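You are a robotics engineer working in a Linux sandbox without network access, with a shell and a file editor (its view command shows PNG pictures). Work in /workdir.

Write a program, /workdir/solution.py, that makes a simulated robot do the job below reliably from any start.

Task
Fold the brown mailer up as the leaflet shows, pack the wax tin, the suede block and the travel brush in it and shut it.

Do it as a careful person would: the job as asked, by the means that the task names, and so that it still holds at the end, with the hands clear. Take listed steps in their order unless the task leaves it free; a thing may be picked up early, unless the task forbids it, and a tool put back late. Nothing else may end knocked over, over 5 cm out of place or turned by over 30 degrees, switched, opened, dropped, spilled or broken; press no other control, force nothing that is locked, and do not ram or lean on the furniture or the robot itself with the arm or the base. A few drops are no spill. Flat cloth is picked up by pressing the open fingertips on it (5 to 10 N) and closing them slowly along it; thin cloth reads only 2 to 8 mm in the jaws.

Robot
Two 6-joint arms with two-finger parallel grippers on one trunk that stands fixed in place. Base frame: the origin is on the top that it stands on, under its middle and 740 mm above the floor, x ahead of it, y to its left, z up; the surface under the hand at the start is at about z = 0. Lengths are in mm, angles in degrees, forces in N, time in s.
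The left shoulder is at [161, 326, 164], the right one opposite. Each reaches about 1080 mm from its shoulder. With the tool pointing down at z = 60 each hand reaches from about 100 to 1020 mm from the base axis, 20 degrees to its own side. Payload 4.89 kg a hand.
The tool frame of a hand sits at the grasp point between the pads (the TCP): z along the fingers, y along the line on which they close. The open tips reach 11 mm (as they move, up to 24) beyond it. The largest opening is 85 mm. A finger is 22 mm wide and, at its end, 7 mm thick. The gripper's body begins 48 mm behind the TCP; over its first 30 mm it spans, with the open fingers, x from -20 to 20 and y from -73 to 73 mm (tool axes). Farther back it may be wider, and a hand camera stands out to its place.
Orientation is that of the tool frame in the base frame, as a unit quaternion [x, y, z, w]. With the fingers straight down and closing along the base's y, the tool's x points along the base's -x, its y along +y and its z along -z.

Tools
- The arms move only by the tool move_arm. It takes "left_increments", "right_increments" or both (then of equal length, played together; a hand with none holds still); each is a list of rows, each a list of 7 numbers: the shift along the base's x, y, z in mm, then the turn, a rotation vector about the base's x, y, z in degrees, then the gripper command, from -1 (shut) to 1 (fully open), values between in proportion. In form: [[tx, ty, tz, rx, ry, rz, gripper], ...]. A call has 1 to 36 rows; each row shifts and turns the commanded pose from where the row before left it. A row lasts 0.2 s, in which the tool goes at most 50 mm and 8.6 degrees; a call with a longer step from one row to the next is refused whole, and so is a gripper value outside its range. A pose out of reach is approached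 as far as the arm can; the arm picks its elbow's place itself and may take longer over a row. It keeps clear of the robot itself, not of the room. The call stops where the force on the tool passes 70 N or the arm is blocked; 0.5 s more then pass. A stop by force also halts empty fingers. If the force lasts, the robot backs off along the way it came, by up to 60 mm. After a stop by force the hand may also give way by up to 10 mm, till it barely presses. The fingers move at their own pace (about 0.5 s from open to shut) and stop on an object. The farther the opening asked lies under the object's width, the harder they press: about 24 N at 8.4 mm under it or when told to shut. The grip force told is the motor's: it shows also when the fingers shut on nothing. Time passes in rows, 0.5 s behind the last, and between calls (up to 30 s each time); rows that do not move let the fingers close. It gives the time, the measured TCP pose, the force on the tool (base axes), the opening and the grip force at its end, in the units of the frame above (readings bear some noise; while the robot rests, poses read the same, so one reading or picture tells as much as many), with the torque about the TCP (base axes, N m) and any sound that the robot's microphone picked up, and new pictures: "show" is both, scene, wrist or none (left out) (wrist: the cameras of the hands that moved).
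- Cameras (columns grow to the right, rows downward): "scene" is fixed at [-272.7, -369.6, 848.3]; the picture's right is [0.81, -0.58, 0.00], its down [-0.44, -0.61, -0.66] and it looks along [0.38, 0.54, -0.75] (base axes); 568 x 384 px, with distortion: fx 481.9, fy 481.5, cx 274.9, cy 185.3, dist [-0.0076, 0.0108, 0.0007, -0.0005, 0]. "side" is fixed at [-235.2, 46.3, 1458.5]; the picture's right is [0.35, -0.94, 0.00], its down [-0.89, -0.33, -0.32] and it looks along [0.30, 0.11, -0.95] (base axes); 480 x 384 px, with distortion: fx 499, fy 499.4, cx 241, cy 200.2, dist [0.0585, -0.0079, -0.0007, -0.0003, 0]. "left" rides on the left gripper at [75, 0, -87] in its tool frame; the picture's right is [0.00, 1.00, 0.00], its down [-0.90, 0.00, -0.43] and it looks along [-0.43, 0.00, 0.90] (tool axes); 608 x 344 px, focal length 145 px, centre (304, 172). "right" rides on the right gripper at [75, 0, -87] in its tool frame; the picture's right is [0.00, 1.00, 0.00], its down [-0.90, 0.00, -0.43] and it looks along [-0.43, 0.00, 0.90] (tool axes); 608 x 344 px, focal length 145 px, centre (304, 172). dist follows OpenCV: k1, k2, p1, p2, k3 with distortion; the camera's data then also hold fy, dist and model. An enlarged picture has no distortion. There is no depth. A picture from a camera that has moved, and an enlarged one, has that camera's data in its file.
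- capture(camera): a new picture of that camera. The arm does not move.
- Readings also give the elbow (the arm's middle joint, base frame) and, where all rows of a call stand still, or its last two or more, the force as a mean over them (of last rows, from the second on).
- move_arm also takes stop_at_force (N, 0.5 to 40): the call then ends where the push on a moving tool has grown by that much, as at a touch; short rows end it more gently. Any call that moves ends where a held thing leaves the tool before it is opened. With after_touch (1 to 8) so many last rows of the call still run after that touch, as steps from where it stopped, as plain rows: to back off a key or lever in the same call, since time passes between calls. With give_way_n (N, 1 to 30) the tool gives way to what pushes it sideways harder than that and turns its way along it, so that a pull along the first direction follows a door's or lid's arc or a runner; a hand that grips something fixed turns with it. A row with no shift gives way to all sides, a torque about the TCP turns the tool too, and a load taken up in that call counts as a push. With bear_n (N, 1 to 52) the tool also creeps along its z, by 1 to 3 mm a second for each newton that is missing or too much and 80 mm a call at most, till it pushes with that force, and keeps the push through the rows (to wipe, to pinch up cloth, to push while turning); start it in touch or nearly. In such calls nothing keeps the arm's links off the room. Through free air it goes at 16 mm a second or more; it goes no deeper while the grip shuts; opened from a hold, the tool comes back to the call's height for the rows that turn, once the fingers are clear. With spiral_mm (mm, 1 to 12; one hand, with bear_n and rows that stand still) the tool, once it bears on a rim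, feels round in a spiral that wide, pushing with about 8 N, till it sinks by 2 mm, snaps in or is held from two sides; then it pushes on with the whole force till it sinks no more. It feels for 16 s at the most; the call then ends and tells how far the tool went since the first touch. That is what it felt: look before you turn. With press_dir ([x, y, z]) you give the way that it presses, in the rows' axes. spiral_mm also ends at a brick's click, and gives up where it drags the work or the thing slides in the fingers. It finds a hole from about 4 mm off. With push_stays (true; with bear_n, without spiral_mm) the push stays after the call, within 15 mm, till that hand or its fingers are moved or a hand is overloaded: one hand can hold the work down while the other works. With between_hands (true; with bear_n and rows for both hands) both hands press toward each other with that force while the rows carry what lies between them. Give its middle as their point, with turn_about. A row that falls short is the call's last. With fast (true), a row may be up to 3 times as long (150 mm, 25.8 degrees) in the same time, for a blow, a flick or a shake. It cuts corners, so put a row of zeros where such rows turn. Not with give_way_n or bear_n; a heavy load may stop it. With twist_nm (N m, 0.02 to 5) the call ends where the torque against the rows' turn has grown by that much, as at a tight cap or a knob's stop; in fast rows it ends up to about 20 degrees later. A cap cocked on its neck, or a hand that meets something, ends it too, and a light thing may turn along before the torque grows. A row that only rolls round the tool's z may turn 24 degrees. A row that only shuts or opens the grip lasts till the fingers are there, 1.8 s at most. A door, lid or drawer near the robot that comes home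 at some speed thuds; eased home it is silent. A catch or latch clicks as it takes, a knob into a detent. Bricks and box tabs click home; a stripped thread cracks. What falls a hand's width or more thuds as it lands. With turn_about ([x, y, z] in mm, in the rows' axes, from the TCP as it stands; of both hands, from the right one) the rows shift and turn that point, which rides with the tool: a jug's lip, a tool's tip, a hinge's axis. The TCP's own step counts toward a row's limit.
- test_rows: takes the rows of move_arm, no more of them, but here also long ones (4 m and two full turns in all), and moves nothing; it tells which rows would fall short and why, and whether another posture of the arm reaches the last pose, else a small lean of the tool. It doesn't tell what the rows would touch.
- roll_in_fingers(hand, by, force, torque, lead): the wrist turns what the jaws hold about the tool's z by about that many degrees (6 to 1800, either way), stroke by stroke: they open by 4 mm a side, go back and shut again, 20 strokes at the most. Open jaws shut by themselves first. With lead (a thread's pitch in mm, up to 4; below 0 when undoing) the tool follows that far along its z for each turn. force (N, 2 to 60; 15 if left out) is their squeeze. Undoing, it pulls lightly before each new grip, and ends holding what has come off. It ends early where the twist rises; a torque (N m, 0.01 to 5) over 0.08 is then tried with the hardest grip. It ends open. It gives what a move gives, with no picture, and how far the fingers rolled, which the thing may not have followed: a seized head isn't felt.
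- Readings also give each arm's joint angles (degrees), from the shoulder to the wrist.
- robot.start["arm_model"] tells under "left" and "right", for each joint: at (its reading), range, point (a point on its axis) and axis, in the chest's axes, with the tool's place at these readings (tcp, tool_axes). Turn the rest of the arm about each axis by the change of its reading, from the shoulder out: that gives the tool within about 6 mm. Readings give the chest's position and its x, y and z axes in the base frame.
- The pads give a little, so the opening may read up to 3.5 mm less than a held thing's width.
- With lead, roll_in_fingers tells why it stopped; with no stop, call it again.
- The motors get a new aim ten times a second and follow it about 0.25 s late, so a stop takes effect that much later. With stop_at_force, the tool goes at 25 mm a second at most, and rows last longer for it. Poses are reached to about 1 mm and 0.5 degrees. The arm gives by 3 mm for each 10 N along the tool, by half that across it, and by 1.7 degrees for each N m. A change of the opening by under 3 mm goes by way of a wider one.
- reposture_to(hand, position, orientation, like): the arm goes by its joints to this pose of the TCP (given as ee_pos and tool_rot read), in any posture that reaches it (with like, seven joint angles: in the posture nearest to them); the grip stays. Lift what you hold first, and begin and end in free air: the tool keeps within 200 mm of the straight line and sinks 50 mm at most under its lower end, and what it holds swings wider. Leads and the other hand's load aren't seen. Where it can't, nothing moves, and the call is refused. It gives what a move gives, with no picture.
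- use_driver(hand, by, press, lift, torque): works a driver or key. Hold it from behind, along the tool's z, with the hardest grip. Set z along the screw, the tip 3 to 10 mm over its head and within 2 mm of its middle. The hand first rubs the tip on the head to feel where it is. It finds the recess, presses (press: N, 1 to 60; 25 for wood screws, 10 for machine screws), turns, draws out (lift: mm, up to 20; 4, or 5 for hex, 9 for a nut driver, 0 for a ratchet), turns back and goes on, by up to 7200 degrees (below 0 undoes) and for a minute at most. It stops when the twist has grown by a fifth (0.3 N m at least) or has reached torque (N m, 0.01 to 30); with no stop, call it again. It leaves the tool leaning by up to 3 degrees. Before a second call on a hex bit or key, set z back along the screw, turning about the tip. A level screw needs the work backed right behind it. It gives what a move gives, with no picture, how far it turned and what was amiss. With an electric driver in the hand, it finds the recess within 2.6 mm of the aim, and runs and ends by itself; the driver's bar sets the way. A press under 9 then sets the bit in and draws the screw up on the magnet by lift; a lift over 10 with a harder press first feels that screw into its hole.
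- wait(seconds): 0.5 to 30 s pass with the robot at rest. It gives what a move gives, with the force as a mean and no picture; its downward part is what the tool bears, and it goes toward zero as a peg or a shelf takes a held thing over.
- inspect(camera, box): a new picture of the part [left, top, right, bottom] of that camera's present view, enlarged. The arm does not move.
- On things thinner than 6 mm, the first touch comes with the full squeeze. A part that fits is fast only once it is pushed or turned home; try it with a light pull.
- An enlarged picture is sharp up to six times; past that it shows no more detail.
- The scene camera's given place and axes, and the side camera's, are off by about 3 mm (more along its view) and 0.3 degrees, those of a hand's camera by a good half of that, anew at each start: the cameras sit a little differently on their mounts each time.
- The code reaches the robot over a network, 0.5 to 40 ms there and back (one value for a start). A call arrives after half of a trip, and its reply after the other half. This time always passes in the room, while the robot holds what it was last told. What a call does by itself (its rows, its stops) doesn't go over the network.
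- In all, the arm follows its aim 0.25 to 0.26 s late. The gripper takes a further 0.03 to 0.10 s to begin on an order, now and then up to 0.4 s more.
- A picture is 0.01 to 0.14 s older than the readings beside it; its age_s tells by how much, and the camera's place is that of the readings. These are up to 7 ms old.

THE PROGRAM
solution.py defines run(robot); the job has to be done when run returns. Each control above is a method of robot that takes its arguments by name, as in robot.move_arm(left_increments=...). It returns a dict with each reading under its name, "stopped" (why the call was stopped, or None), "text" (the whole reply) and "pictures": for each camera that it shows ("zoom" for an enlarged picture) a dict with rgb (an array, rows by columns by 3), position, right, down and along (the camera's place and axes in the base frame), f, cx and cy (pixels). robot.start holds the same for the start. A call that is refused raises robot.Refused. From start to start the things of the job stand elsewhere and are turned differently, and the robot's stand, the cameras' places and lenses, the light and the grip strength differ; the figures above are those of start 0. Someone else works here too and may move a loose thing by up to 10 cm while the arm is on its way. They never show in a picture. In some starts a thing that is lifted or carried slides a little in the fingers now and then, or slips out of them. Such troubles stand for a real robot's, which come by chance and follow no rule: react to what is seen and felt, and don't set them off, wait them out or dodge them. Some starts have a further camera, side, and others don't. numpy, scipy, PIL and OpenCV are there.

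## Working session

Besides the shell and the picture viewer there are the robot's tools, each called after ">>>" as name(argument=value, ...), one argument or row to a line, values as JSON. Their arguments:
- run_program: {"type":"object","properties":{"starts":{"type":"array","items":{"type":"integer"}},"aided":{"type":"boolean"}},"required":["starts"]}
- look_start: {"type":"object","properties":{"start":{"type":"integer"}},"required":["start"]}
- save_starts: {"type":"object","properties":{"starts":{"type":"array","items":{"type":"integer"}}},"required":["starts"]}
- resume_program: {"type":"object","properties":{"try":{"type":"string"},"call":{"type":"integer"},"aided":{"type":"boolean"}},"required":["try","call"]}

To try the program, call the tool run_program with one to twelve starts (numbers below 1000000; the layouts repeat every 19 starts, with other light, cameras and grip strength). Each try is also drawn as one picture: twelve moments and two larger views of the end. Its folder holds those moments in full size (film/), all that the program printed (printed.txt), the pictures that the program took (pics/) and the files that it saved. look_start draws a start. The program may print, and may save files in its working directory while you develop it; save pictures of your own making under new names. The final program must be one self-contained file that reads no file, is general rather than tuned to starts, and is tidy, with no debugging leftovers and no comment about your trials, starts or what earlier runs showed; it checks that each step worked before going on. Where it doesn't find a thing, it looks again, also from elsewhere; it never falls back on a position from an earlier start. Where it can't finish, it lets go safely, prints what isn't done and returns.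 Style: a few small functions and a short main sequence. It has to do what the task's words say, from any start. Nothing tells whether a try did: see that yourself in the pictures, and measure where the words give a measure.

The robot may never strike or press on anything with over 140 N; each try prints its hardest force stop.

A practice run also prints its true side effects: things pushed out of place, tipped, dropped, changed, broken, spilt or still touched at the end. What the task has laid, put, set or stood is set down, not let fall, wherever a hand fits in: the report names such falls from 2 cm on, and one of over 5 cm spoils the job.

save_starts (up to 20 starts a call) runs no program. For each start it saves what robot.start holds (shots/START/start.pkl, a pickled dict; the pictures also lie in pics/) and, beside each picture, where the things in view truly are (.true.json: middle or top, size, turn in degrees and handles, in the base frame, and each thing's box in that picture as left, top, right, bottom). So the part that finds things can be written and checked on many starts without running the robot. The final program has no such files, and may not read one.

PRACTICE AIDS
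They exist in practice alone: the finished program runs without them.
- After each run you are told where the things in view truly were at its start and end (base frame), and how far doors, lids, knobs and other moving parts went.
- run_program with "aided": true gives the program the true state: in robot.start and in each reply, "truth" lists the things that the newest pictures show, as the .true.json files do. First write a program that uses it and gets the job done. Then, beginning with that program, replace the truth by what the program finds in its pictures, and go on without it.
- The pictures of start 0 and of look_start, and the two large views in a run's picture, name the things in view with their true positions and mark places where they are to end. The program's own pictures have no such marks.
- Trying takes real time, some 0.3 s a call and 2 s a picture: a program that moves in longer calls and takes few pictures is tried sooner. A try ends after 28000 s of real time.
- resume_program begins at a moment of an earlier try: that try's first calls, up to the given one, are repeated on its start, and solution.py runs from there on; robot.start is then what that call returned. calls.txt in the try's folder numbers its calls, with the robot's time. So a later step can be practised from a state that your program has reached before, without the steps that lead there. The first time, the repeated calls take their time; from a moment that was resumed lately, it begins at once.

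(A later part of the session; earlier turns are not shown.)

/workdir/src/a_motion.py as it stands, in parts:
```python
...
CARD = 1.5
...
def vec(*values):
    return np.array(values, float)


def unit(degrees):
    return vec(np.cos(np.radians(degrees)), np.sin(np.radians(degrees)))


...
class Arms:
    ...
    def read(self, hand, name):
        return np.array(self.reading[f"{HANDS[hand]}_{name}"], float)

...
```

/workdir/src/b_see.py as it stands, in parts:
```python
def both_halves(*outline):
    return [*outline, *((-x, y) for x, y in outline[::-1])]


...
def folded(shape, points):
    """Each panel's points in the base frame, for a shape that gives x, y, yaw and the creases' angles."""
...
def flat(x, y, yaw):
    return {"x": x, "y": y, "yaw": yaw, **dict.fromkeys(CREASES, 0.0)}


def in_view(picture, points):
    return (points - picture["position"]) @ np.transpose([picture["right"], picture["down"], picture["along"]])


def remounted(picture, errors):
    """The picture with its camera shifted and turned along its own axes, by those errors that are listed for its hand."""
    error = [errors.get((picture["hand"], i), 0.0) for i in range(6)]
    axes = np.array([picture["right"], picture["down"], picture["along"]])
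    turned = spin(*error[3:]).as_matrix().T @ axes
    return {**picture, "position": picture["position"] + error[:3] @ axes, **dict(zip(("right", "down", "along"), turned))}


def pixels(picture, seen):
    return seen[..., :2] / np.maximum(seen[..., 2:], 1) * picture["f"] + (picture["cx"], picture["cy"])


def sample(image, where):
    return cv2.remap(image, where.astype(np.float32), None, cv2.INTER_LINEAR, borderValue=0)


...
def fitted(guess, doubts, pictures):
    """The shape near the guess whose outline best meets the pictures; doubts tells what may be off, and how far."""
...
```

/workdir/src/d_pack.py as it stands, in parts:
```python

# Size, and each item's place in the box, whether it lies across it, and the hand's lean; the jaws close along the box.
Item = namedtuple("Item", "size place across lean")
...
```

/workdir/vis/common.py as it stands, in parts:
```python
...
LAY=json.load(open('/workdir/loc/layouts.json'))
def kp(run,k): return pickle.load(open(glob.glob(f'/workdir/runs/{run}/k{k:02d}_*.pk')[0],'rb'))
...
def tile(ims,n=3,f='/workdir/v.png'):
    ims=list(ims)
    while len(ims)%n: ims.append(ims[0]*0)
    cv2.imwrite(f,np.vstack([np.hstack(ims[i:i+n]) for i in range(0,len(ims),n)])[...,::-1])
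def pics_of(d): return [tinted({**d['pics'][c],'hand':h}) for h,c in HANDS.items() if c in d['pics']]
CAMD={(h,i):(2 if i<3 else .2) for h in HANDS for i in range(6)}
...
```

```bash
cd /workdir; cat > src/b_spot.py <<'E'


def oblong(length, width, middle=0.0):
    return np.array(both_halves((length / 2, -width / 2), (length / 2, width / 2))) + (middle, 0)


def disc(radius):
    return np.array([radius * unit(a) for a in range(0, 360, 15)])


# An item's size; the marks on its top, each a colour map, outlines and their usual contrast; its place in the box,
# whether it lies across the box there, and the lean of the hand that packs it, whose jaws close along the box.
Item = namedtuple("Item", "size marks place across lean")
ITEMS = {
    "wax tin": Item((52, 52, 17), [("red", [disc(26)], 0.25), ("light", [disc(20)], 0.6)], (19, -14), False, 0),
    "suede block": Item((58, 27, 16), [("blue", [oblong(32, 27)], 0.5), ("light", [oblong(13, 27, x) for x in (-22.5, 22.5)], 0.4)], (16, 29), False, -10),
    "travel brush": Item((80, 28, 22), [("orange", [oblong(80, 28)], 0.5)], (-33, 1.5), True, 0),
}


class Area:
    """A rectangle of the table, cut into square cells."""

    def __init__(self, low, high, cell):
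        self.cell = cell
        self.xy = np.dstack(np.meshgrid(np.arange(low[0], high[0], cell), np.arange(low[1], high[1], cell)))

    def seen(self, picture, colour, z):
        """One of a picture's colour maps as it would look from straight above, for things at that height."""
        return sample(picture[colour], pixels(picture, in_view(picture, np.insert(self.xy, 2, z, axis=2))))

    def marked(self, outlines):
        mask = np.zeros(self.xy.shape[:2], np.uint8)
        for outline in outlines:
            cv2.fillPoly(mask, [np.int32(8 * (outline[:, :2] - self.xy[0, 0]) / self.cell)], 1, shift=3)
        return mask


def placed(outline, x, y, yaw):
    return outline[:, :2] @ [unit(yaw), unit(yaw + 90)] + (x, y)


def stencil(outlines, yaw, cell, sides=(0, 0)):
    """A filter for the contrast of outlines with their surroundings, except where the thing's own sides show."""
    half = cell * np.ceil((np.linalg.norm(np.vstack(outlines)[:, :2], axis=1).max() + np.linalg.norm(sides) + 12) / cell)
    square = Area((-half, -half), (half + cell / 2,) * 2, cell)
    inside = square.marked([placed(o, 0, 0, yaw) for o in outlines])
    body = square.marked([placed(o, *np.multiply(sides, part), yaw) for o in outlines for part in (0, 0.5, 1)])
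    around = (cv2.distanceTransform(1 - body, cv2.DIST_L2, 5) * cell <= 5 + cell) - body
    return np.float32(inside / inside.sum() - around / around.sum())


def best_match(area, yaws, score):
    """The highest of score(yaw) over the area, and its x, y and yaw."""
    peaks = [(cv2.minMaxLoc(score(yaw)), yaw) for yaw in yaws]
    (_, value, _, (column, row)), yaw = max(peaks, key=lambda peak: peak[0][1])
    return value, vec(*area.xy[row, column], yaw)


def spot_blank(pictures):
    area, outlines = Area((-250, -600), (650, 600), 5), folded(flat(0, 0, 0), CORNERS)
    card = sum(area.seen(p, "card", CARD) for p in pictures) / len(pictures)
    return best_match(area, range(0, 360, 4), lambda yaw: cv2.filter2D(card, -1, stencil(outlines, yaw, area.cell)))


def spot_item(item, picture, area, allowed=1.0, yaws=range(0, 180, 10), base=0.0, middle=None):
    """How clearly a picture shows that item in an area, and where."""
    top = base + item.size[2]
    sides = (0, 0) if middle is None else (picture["position"][:2] - middle) * 15 / (picture["position"][2] - top)
    maps = [area.seen(picture, colour, top) for colour, _, _ in item.marks]

    def score(yaw):
        marks = [cv2.filter2D(seen, -1, stencil(outlines, yaw, area.cell, sides)) / usual for seen, (_, outlines, usual) in zip(maps, item.marks)]
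        return np.maximum(marks, 0).prod(axis=0) ** (1 / len(marks)) * allowed

    return best_match(area, [0] if item.size[0] == item.size[1] else yaws, score)
E
python3 - <<'E'
s=open('/workdir/src/d_pack.py').read()
a=s.index('# Size, and'); b=s.index('Grasp = ')
open('/workdir/src/d_pack.py','w').write(s[:a]+s[b:])
E
cat > vis/s1.py <<'E'
from common import *
ims=[]
for s in(19,20,27,30,31,32,33,35):
    L=LAY[str(s%19)]; ps=pics_of(kp(f'031_start{s}',1))+pics_of(kp(f'031_start{s}',2)); t=time.time()
    v,b=spot_blank(ps); r,n,e=fitted({**flat(*b),**dict.fromkeys(CAMD,0.)},{'x':10,'y':10,'yaw':4,**CAMD},ps)
    o=f"{s} {v:.2f} {vec(r['x'],r['y'],r['yaw'])-L['box']} n{n} {vec(r[-1,2],r[1,2])} t{time.time()-t:.1f}"; ps=[remounted(p,r) for p in ps]
    area=Area((-150,-560),(520,560),3)
    for (n,it),k in zip(ITEMS.items(),('tin','block','brush')):
        near=np.linalg.norm(area.xy-L[k][:2],axis=2)<30
        good=[spot_item(it,p,area,near) for p in ps]; bad=max((spot_item(it,p,area,~near) for p in ps),key=lambda x:x[0]); g=max(good,key=lambda x:x[0]); e=g[1]-L[k]; e[2]=(e[2]+90)%180-90
        o+=f" | {g[0]:.2f} {e[:2 if k=='tin' else 3].round().astype(int)} x{bad[0]:.2f}"+(f"{bad[1][:2].astype(int)}" if bad[0]>.5*g[0] else '')
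    print(o)
    area=Area((-450,-750),(750,750),5); T=np.max([area.seen(p,'table',0) for p in ps],0); im=np.dstack([area.marked(folded(r,CORNERS)),T,T*0])*255; ims.append(im[::-1].astype(np.uint8))
tile(ims,4)
E
cd vis; time python3 s1.py
```

```text
19 1.42 [ -1.1  -2.9 360. ] n633 [0.3 0.7] t1.5 | 0.53 [2 2] x0.15 | 0.35 [-3 -6  3] x0.09 | 1.21 [-4 -7 -4] x0.73[390 -59]
20 1.27 [  1.   -2.2 360.1] n630 [5.9 1.8] t1.2 | 0.58 [3 8] x0.25 | 0.47 [ 3 -7  0] x0.17 | 1.45 [-1  9 -2] x0.91[ 276 -248]
27 1.43 [  0.7   0.  359.4] n644 [-2.4  3.5] t1.5 | 0.70 [1 5] x0.29 | 0.52 [2 4 0] x0.18 | 1.20 [ 0  3 -5] x0.68[447 391]
30 1.31 [-2.9 -0.5  0.3] n609 [5.2 4.1] t1.2 | 0.82 [ 1 -7] x0.19 | 0.42 [-5  2  0] x0.14 | 1.41 [ 2 -6 -3] x0.86[ 48 109]
31 1.62 [ -1.9  -1.6 360. ] n659 [-3.7 -1.7] t1.2 | 0.93 [1 1] x0.23 | 0.56 [ -4 -13  16] x0.19 | 0.89 [-1  2  1] x0.50[ 204 -119]
32 1.40 [ -2.   -1.1 359.7] n675 [3.2 0.1] t1.3 | 0.59 [-1  2] x0.28 | 0.61 [-1 -1 -3] x0.09 | 0.94 [-1  4 -3] x0.85[354 214]
33 1.45 [-0.4 -0.7 -0.6] n720 [ 2.8 -3.6] t1.3 | 0.72 [ 3 -7] x0.35 | 0.55 [-3  6 -2] x0.21 | 1.33 [ 1 -7 -2] x0.68[183 376]
35 1.14 [ 1.2  0.5 -0.5] n453 [-0.2  2. ] t1.1 | 0.41 [ 4 -8] x0.16 | 0.61 [ 7 17  8] x0.30 | 1.22 [ 2 -9  0] x0.68[144 232]
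real	1m10.896s
user	1m8.976s
sys	0m1.579s
```

View /workdir/v.png

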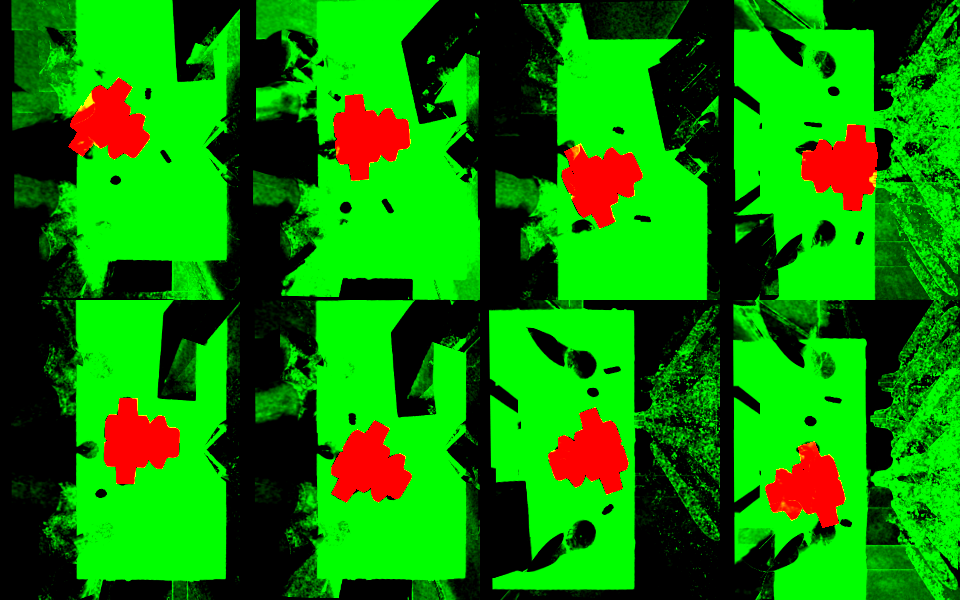

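```bash
cd /workdir; wc -l src/*.py exp/dbg.py exp/h2.py exp/s1.py vis/*.py; cat src/a_motion.py src/b_room.py
```

```text
  174 src/a_motion.py
   38 src/b_room.py
  145 src/b_see.py
   76 src/b_spot.py
  166 src/c_fold.py
   38 src/d_pack.py
   98 src/e_close.py
   46 exp/dbg.py
   44 exp/h2.py
    5 exp/s1.py
   14 vis/c1.py
   16 vis/c2.py
   15 vis/c3.py
   47 vis/common.py
   16 vis/f1.py
   10 vis/f2.py
   14 vis/s1.py
    8 vis/sheet.py
  970 total
import re
import numpy as np
import cv2
from collections import namedtuple
from scipy.spatial.transform import Rotation

HANDS = {-1: "left", 1: "right"}
PAN_X, PAN_Y = 60.0, 420.0
CARD = 1.5


class Failed(Exception):
    """A step that could not be done."""


def vec(*values):
    return np.array(values, float)


def unit(degrees):
    return vec(np.cos(np.radians(degrees)), np.sin(np.radians(degrees)))


def spin(x=0.0, y=0.0, z=0.0):
    return Rotation.from_rotvec(np.radians([x, y, z]))


def tip_reach(opening):
    """How far the fingertips stand beyond the tool's centre point."""
    return np.sqrt(57.5 ** 2 - (opening / 2 - 5.5) ** 2) - 33.1


def down(camera, lean_x=0.0, lean_y=0.0):
    """Fingers down, the camera toward that bearing, the wrist leaning toward +x and +y."""
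    return spin(y=lean_x) * spin(x=-lean_y) * spin(z=camera) * spin(x=180)


def bearing(v):
    return np.degrees(np.arctan2(v[1], v[0]))


def pan_axis(hand):
    return vec(PAN_X, -hand * PAN_Y)


def stretch(hand, wrist):
    """The bearing in which that arm stretches to have its wrist there. The hand's camera cannot swing through it."""
    reach = wrist[:2] - pan_axis(hand)
    return bearing(reach) - hand * np.degrees(np.arcsin(min(1, 133.3 / np.linalg.norm(reach))))


# A waypoint: the point between the fingertips, the tool's turn, the opening, and mm per row to get there.
Way = namedtuple("Way", "tip turn opening pace", defaults=(None, None, 45.0))


class Arms:
    """Moves the hands (-1 left, 1 right) along waypoints given in a frame on the table."""

    def __init__(self, robot):
        self.robot, self.reading = robot, robot.start
        self.origin, self.axes = vec(0, 0, 0), spin()
        self.opening = {h: float(np.clip(self.read(h, "opening"), 0, 85)) for h in HANDS}
        self.aim = {h: self.measured(h) for h in HANDS}

    def read(self, hand, name):
        return np.array(self.reading[f"{HANDS[hand]}_{name}"], float)

    def measured(self, hand):
        return self.read(hand, "ee_pos"), Rotation.from_quat(self.read(hand, "tool_rot"))

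    def set_frame(self, x, y, yaw):
        self.origin, self.axes = vec(x, y, self.origin[2]), spin(z=yaw)

    def force(self, hand):
        return self.axes.inv().apply(self.read(hand, "ft_force"))

    def heard(self, sound):
        return sound in self.reading["text"]

    def stretch_way(self, hand):
        """The level direction in which that arm stretches out."""
        return self.axes.inv().apply([*unit(stretch(hand, self.aim[hand][0])), 0])[:2]

    def to_base(self, way):
        return way._replace(tip=self.origin + self.axes.apply(way.tip), turn=self.axes * way.turn)

    def from_base(self, way):
        return way._replace(tip=self.axes.inv().apply(way.tip - self.origin), turn=self.axes.inv() * way.turn)

    def local(self, pose, opening):
        tip = pose[0] + pose[1].apply([0, 0, tip_reach(max(opening, 0))])
        return self.from_base(Way(tip, pose[1], opening))

    def at(self, hand):
        return self.local(self.aim[hand], self.opening[hand])

    def felt(self, hand):
        return self.local(self.measured(hand), float(np.clip(self.read(hand, "opening"), 0, 85)))

    def trust_reading(self, *hands):
        """In free air, count from where the hand really is, which cancels the arm's sag."""
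        for hand in hands:
            self.aim[hand] = self.measured(hand)

    def poses(self, hand, ways):
        """One tool pose and opening for each row along the waypoints."""
        here, out = self.at(hand), []
        for way in ways:
            way = Way(*(old if new is None else new for old, new in zip(here, way)))
            shift, turn = np.subtract(way.tip, here.tip), (way.turn * here.turn.inv()).as_rotvec()
            sweep = np.degrees(np.linalg.norm(turn))
            count = max(np.linalg.norm(shift) / way.pace, sweep / min(8.0, way.pace), 1.0)
            for part in np.linspace(0, 1, int(np.ceil(count - 1e-6)) + 1)[1:]:
                opening = here.opening + part * (way.opening - here.opening)
                tool = self.axes * Rotation.from_rotvec(part * turn) * here.turn
                tip = self.origin + self.axes.apply(here.tip + part * shift)
                out.append((tip - tool.apply([0, 0, tip_reach(max(opening, 0))]), tool, opening))
            here = way
        return out

    def move(self, paths, **options):
        """Plays each hand's waypoints together. After a slip or a jolt to the other hand it goes on where it stopped."""
        plans = {h: self.poses(h, ways) for h, ways in paths.items()}
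        resting = {h: [(*self.aim[h], self.opening[h])] for h in HANDS if h not in plans}
        first, length, stops = 0, max(map(len, plans.values())), 0
        while first < length:
            steps = range(first, min(first + 36, length))
            rows = {f"{HANDS[h]}_increments": [self.row(h, *plan[min(i, len(plan) - 1)]) for i in steps] for h, plan in plans.items()}
            self.reading = self.robot.move_arm(**rows, **options)
            stop = self.reading["stopped"]
            if not stop:
                first += 36
                continue
            self.trust_reading(*HANDS); log('STOP', stop[:90])
            stops += 1
            if "stop_at_force" in options:
                return
            if stops > 3 or not ("left the tool" in stop or any(f"({HANDS[h]} hand)" in stop for h in resting)):
                raise Failed(stop)
            first += int(re.search(r"row (\d+)", stop).group(1)) - 1
            plans.update(resting)

    def row(self, hand, place, tool, opening):
        """The next row for move_arm, shortened to what a row may do."""
        shift, turn = place - self.aim[hand][0], np.degrees((tool * self.aim[hand][1].inv()).as_rotvec())
        part = min(1.0, 49.9 / (np.linalg.norm(shift) + 1e-9), 8.55 / (np.linalg.norm(turn) + 1e-9))
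        self.aim[hand], self.opening[hand] = (self.aim[hand][0] + part * shift, spin(*part * turn) * self.aim[hand][1]), opening
        return [float(v) for v in (*part * shift, *part * turn, np.clip(opening / 42.5 - 1, -1, 1))]

    def go(self, hand, *ways, **options):
        return self.move({hand: ways}, **options)


def pause(seconds):
    return [Way(None)] * round(seconds / 0.2)


def route(arms, hand, goal, height):
    """Waypoints to the goal by way of that height, round the arm's own base and the way that the wrist can turn."""
    def polar(way):
        tip, turn = arms.to_base(way)[:2]
        fingers, reach = turn.apply([0, 0, 1]), tip[:2] - pan_axis(hand)
        lean = vec(fingers[1], -fingers[0], 0) * np.degrees(np.arccos(min(1, -fingers[2]))) / (np.hypot(*fingers[:2]) + 1e-9)
        twist = bearing((spin(*-lean) * turn).apply([1, 0, 0])) - stretch(hand, tip - 266 * fingers)
        return vec(np.linalg.norm(reach), (hand * bearing(reach) + 120) % 360 - 120, twist % 360, *lean)

    here, ways = arms.at(hand), []
    start, end = polar(here), polar(goal)
    steps = int(np.abs((end - start) / [45, 2600 / max(start[0], end[0]), 7.5, 7.5, 7.5, 7.5]).max()) + 1
    for radius, angle, twist, *lean in np.linspace(start, end, steps + 1)[1:]:
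        tip = vec(*pan_axis(hand) + radius * unit(hand * angle), height)
        turn = spin(*lean) * down(twist + stretch(hand, tip + spin(*lean).apply([0, 0, 266])))
        ways.append(arms.from_base(Way(tip, turn, goal.opening)))
    return [Way(vec(*here.tip[:2], max(height, here.tip[2]))), *ways, goal]


def balls(*rods):
    """Rows of x, y, z and radius that fill these rods, each given by its ends and radius."""
    return np.vstack([np.linspace([*a, r], [*b, r], 2 + int(np.linalg.norm(np.subtract(a, b)) / 30)) for a, b, r in rods])


def gap(these, those):
    return (np.linalg.norm(these[:, None, :3] - those[None, :, :3], axis=2) - these[:, 3:] - those[:, 3]).min()


MAST = balls(((0, 0, 0), (0, 0, 30), 48), ((-60, 0, 75), (35, 0, 75), 25), ((10, 0, 80), (-110, 0, 850), 20))


def arm_shape(hand, way):
    """Balls for the arm's base and upper arm, its forearm and its hand, and the degrees that its joints have left."""
    mirror = vec(1, hand, 1, 1)
    tip, (camera, jaws, fingers) = way.tip * mirror[:3], way.turn.apply(np.eye(3)) * mirror[:3]
    wrist, shoulder = tip - 266 * fingers, vec(*pan_axis(1), 163)
    ahead, side = vec(*unit(stretch(1, wrist)), 0), vec(*unit(stretch(1, wrist) + 90), 0)
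    outer = np.cross(fingers, side) / np.linalg.norm(np.cross(fingers, side))
    knee = wrist - 100 * outer - 127 * side
    span = vec((knee - shoulder) @ ahead, knee[2] - 163)
    length = np.clip(np.linalg.norm(span), 40, 816)
    lift = unit(bearing(span) + np.degrees(np.arccos((425 ** 2 + length ** 2 - 392 ** 2) / (850 * length))))
    elbow = shoulder + 425 * (lift[0] * ahead + [0, 0, lift[1]])
    near = balls((shoulder - [0, 0, 143], shoulder, 62), (shoulder + 58 * side, shoulder + 158 * side, 60), (shoulder + 138 * side, elbow + 138 * side, 50))
    middle = balls((elbow + 20 * side, elbow + 150 * side, 57), (elbow + 7 * side, knee, 38))
    far = balls((knee - 20 * side, knee + 110 * side, 41), (wrist - 110 * outer, wrist - 10 * outer, 41), (wrist - 22 * fingers, tip - 114 * fingers, 41),
                (tip - 134 * fingers + 40 * camera, tip - 123 * fingers + 81 * camera, 24), (tip - 90 * fingers - 55 * jaws, tip - 90 * fingers + 55 * jaws, 20))
    twist = abs(bearing([-camera @ outer, camera @ np.cross(fingers, outer)]))
    return near * mirror, middle * mirror, far * mirror, min(175 - twist, (length - 118) / 2, (810 - length) / 2)


def room(hand, way, obstacles):
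    """About how many millimetres the arm has to spare at a waypoint in the base frame."""
    near, middle, far, joints = arm_shape(hand, way)
    return min(2 * joints, gap(near, far) - 45, gap(np.vstack([near, middle, far]), MAST), gap(far, obstacles), (far[:, 2] - far[:, 3]).min() + 10)
```

```bash
cd /workdir; cat src/b_see.py src/b_spot.py
```

```text
def both_halves(*outline):
    return [*outline, *((-x, y) for x, y in outline[::-1])]


def blank_panels():
    """Each panel's parent, a point and the direction of its crease, and its outline on the flat blank."""
    ear = [(83.5, 51.5), (125, 51.5), (128.5, 55), (128.5, 93), (103, 107.5), (83.5, 109)]
    wing = [(77.5, 112.5), (90, 116), (100, 121), (110, 128), (120, 138), (131.5, 152), (131.5, 181.5), (77.5, 200)]
    corner = [vec(52, 239.5) + 22 * unit(a) for a in range(0, 91, 15)]
    notch = [vec(0, -110) + 10.5 * unit(a) for a in (0, 30, 60)]
    panels = {"floor": (None, (0, 0), (1, 0), both_halves((85.8, -48.7), (85.8, 48.7))),
              "front": ("floor", (0, -48.7), (-1, 0), both_halves((83.5, -48.7), (83.5, -110), *notch, (0, -99.5))),
              "back": ("floor", (0, 48.7), (1, 0), both_halves((83.5, 48.7), (83.5, 110.4))),
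              "lid": ("back", (0, 110.4), (1, 0), both_halves((77.5, 110.4), (77.5, 205.3))),
              "tuck": ("lid", (0, 205.3), (1, 0), both_halves((74, 205.3), *corner))}
    for hand, side in HANDS.items():
        for name, parent, outline in (("front ear", "front", np.multiply(ear, (1, -1))), ("back ear", "back", ear), ("wing", "lid", wing),
                                      ("wall", "floor", [(85.8, -49), (147.8, -49), (147.8, 49), (85.8, 49)]),
                                      ("rim", f"{side} wall", [(147.8, -47), (152.3, -47), (152.3, 47), (147.8, 47)]),
                                      ("inner", f"{side} rim", [(152.3, -46.5), (213.3, -43.3), (213.3, 43.3), (152.3, 46.5)])):
            panels[f"{side} {name}"] = (parent, (hand * outline[0][0], 0), (0, -hand), np.multiply(outline, (hand, 1)))
    return panels


PANELS = blank_panels()
CREASES = list(PANELS)[1:]


def edge_pairs(outline):
    """Points every few millimetres round an outline, each followed by one a little farther on."""
    points = []
    for a, b in zip(np.array(outline), np.roll(outline, -1, 0)):
        count = int(np.linalg.norm(b - a) / 6)
        points += [a + (b - a) * (k + 0.5 + step) / count for k in range(count) for step in (0, 0.1)]
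    return points


CORNERS = [np.array([(*p, 0, 1) for p in panel[3]]) for panel in PANELS.values()]
EDGES = [np.array([(*p, 0, 1) for p in edge_pairs(panel[3])]) for panel in PANELS.values()]


def folded(shape, points):
    """Each panel's points in the base frame, for a shape that gives x, y, yaw and the creases' angles."""
    frames = {}
    for name, (parent, point, axis, _) in PANELS.items():
        frame = np.eye(4)
        if parent:
            frame[:3, :3] = cv2.Rodrigues(np.radians(shape[name]) * vec(*axis, 0))[0]
            frame[:3, 3] = vec(*point, 0) - frame[:3, :2] @ point
        else:
            frame[:3, :3], frame[:3, 3] = cv2.Rodrigues(np.radians([0, 0, shape["yaw"]]))[0], (shape["x"], shape["y"], CARD / 2)
        frames[name] = frames.get(parent, np.eye(4)) @ frame
    return [p @ frame[:3].T for p, frame in zip(points, frames.values())]


def flat(x, y, yaw):
    return {"x": x, "y": y, "yaw": yaw, **dict.fromkeys(CREASES, 0.0)}


def in_view(picture, points):
    return (points - picture["position"]) @ np.transpose([picture["right"], picture["down"], picture["along"]])


def remounted(picture, errors):
    """The picture with its camera shifted and turned along its own axes, by those errors that are listed for its hand."""
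    error = [errors.get((picture["hand"], i), 0.0) for i in range(6)]
    axes = np.array([picture["right"], picture["down"], picture["along"]])
    turned = spin(*error[3:]).as_matrix().T @ axes
    return {**picture, "position": picture["position"] + error[:3] @ axes, **dict(zip(("right", "down", "along"), turned))}


def pixels(picture, seen):
    return seen[..., :2] / np.maximum(seen[..., 2:], 1) * picture["f"] + (picture["cx"], picture["cy"])


def sample(image, where):
    return cv2.remap(image, where.astype(np.float32), None, cv2.INTER_LINEAR, borderValue=0)


def ramp(values, low, high):
    return np.clip((values - low) / (high - low), 0, 1).astype(np.float32)


def tinted(picture):
    """Adds colour maps to a picture. They rest on ratios of the channels, which shade hardly changes."""
    r, g, b = 100 * np.log(cv2.GaussianBlur(picture["rgb"].astype(np.float32), (0, 0), 0.8) + 8).transpose(2, 0, 1)
    warm, yellow = r - g, g - b
    telling = np.maximum(ramp(np.hypot(warm - 2, yellow - 6), 11, 19), ramp(g, 460, 485))
    card = np.clip((yellow + 0.5 * warm - 24) / 12, -1, 1) * telling
    return {**picture, "card": card, "table": ramp(-warm, 2, 8) * ramp(yellow, 6, 12), "red": ramp(warm - yellow, 8, 35),
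            "blue": ramp(-yellow, 15, 40), "orange": ramp(warm + yellow, 35, 85), "light": r / 100}


def silhouette(picture, outlines):
    mask = np.zeros(picture["rgb"].shape[:2], np.uint8)
    for outline in outlines:
        seen, kept = in_view(picture, outline), []
        for a, b in zip(seen, np.roll(seen, -1, 0)):
            kept += [a] * int(a[2] > 8) + [a + (b - a) * (8 - a[2]) / (b[2] - a[2] + 1e-9)] * int((a[2] > 8) != (b[2] > 8))
        if kept:
            cv2.fillPoly(mask, [np.int32(8 * pixels(picture, np.array(kept)))], 1, shift=3)
    return mask


def agreement(shape, pictures):
    outlines = folded(shape, CORNERS)
    return sum(float((silhouette(p, outlines) * p["card"]).sum()) for p in pictures)


def edge_errors(picture, shapes, points, reach):
    """How many mm the card's outline lies off the model's, at the points where that shows; and how each change moves them."""
    seen = np.array([in_view(remounted(picture, shape), p) for shape, p in zip(shapes, points)])
    mask = silhouette(remounted(picture, shapes[0]), folded(shapes[0], CORNERS))
    place, scale = pixels(picture, seen[:, ::2]), seen[0, ::2, 2] / picture["f"]
    normal = (pixels(picture, seen[0, 1::2]) - place[0]) @ [[0, 1], [-1, 0]]
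    normal /= np.linalg.norm(normal, axis=1, keepdims=True) + 1e-9
    inside = sample(mask, place[0, :, None] + normal[:, None] * vec(-2.5, 2.5)[:, None]).astype(int) @ (1, -1)
    normal *= inside[:, None]
    steps = np.arange(-reach - 4, reach + 5)
    profile = sample(picture["card"], place[0, :, None] + normal[:, None] * steps[:, None])
    smooth = cv2.blur(profile, (3, 1))
    clear = np.minimum(smooth[:, 1:-7], -smooth[:, 7:-1])
    best = np.argmax(clear - 0.3 * (steps[4:-4] / reach) ** 2, axis=1)
    window = np.take_along_axis(profile, best[:, None] + np.arange(9), axis=1)
    offset = best - reach - 4.5 + ramp(window, -0.3, 0.3).sum(axis=1)
    good = (clear.max(axis=1) > 0.4) & (seen[0, ::2, 2] > 25)
    moves = np.einsum("pni,ni->np", place[1:] - place[0], normal)
    return (offset * scale - CARD / 2)[good], (moves * scale[:, None])[good]


def fitted(guess, doubts, pictures):
    """The shape near the guess whose outline best meets the pictures; doubts tells what may be off, and how far."""
    shape, spread = dict(guess), vec(*doubts.values())
    for reach, near in ((30, 12), (20, 8), (14, 5), (10, 3), (8, 2), (6, 1.5), (6, 1.5)):
        shapes = [shape, *({**shape, k: shape[k] + 0.1} for k in doubts)]
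        points = [np.vstack(folded(s, EDGES)) for s in shapes]
        errors, moves = map(np.concatenate, zip(*(edge_errors(p, shapes, points, reach) for p in pictures)))
        moves, strayed, step = 10 * moves, vec(*(shape[k] - guess[k] for k in doubts)), np.zeros(len(doubts))
        for _ in range(4):
            weighted = moves.T / (1 + ((errors - moves @ step) / near) ** 2) ** 2 / (2 * near) ** 2
            step = np.linalg.solve(weighted @ moves + np.diag(spread ** -2), weighted @ errors - strayed / spread ** 2)
        shape.update({k: shape[k] + change for k, change in zip(doubts, step)})
    return shape, int((np.abs(errors) < 2).sum()), errors


def oblong(length, width, middle=0.0):
    return np.array(both_halves((length / 2, -width / 2), (length / 2, width / 2))) + (middle, 0)


def disc(radius):
    return np.array([radius * unit(a) for a in range(0, 360, 15)])


# An item's size; the marks on its top, each a colour map, outlines and their usual contrast; its place in the box,
# whether it lies across the box there, and the lean of the hand that packs it, whose jaws close along the box.
Item = namedtuple("Item", "size marks place across lean")
ITEMS = {
    "wax tin": Item((52, 52, 17), [("red", [disc(26)], 0.25), ("light", [disc(20)], 0.6)], (19, -14), False, 0),
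    "suede block": Item((58, 27, 16), [("blue", [oblong(32, 27)], 0.5), ("light", [oblong(13, 27, x) for x in (-22.5, 22.5)], 0.4)], (16, 29), False, -10),
    "travel brush": Item((80, 28, 22), [("orange", [oblong(80, 28)], 0.5)], (-33, 1.5), True, 0),
}


class Area:
    """A rectangle of the table, cut into square cells."""

    def __init__(self, low, high, cell):
        self.cell = cell
        self.xy = np.dstack(np.meshgrid(np.arange(low[0], high[0], cell), np.arange(low[1], high[1], cell)))

    def seen(self, picture, colour, z):
        """One of a picture's colour maps as it would look from straight above, for things at that height."""
        return sample(picture[colour], pixels(picture, in_view(picture, np.insert(self.xy, 2, z, axis=2))))

    def marked(self, outlines):
        mask = np.zeros(self.xy.shape[:2], np.uint8)
        for outline in outlines:
            cv2.fillPoly(mask, [np.int32(8 * (outline[:, :2] - self.xy[0, 0]) / self.cell)], 1, shift=3)
        return mask


def placed(outline, x, y, yaw):
    return outline[:, :2] @ [unit(yaw), unit(yaw + 90)] + (x, y)


def stencil(outlines, yaw, cell, sides=(0, 0)):
    """A filter for the contrast of outlines with their surroundings, except where the thing's own sides show."""
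    half = cell * np.ceil((np.linalg.norm(np.vstack(outlines)[:, :2], axis=1).max() + np.linalg.norm(sides) + 12) / cell)
    square = Area((-half, -half), (half + cell / 2,) * 2, cell)
    inside = square.marked([placed(o, 0, 0, yaw) for o in outlines])
    body = square.marked([placed(o, *np.multiply(sides, part), yaw) for o in outlines for part in (0, 0.5, 1)])
    around = (cv2.distanceTransform(1 - body, cv2.DIST_L2, 5) * cell <= 5 + cell) - body
    return np.float32(inside / inside.sum() - around / around.sum())


def best_match(area, yaws, score):
    """The highest of score(yaw) over the area, and its x, y and yaw."""
    peaks = [(cv2.minMaxLoc(score(yaw)), yaw) for yaw in yaws]
    (_, value, _, (column, row)), yaw = max(peaks, key=lambda peak: peak[0][1])
    return value, vec(*area.xy[row, column], yaw)


def spot_blank(pictures):
    area, outlines = Area((-250, -600), (650, 600), 5), folded(flat(0, 0, 0), CORNERS)
    card = sum(area.seen(p, "card", CARD) for p in pictures) / len(pictures)
    return best_match(area, range(0, 360, 4), lambda yaw: cv2.filter2D(card, -1, stencil(outlines, yaw, area.cell)))


def spot_item(item, picture, area, allowed=1.0, yaws=range(0, 180, 10), base=0.0, middle=None):
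    """How clearly a picture shows that item in an area, and where."""
    top = base + item.size[2]
    sides = (0, 0) if middle is None else (picture["position"][:2] - middle) * 15 / (picture["position"][2] - top)
    maps = [area.seen(picture, colour, top) for colour, _, _ in item.marks]

    def score(yaw):
        marks = [cv2.filter2D(seen, -1, stencil(outlines, yaw, area.cell, sides)) / usual for seen, (_, outlines, usual) in zip(maps, item.marks)]
        return np.maximum(marks, 0).prod(axis=0) ** (1 / len(marks)) * allowed

    return best_match(area, [0] if item.size[0] == item.size[1] else yaws, score)
```

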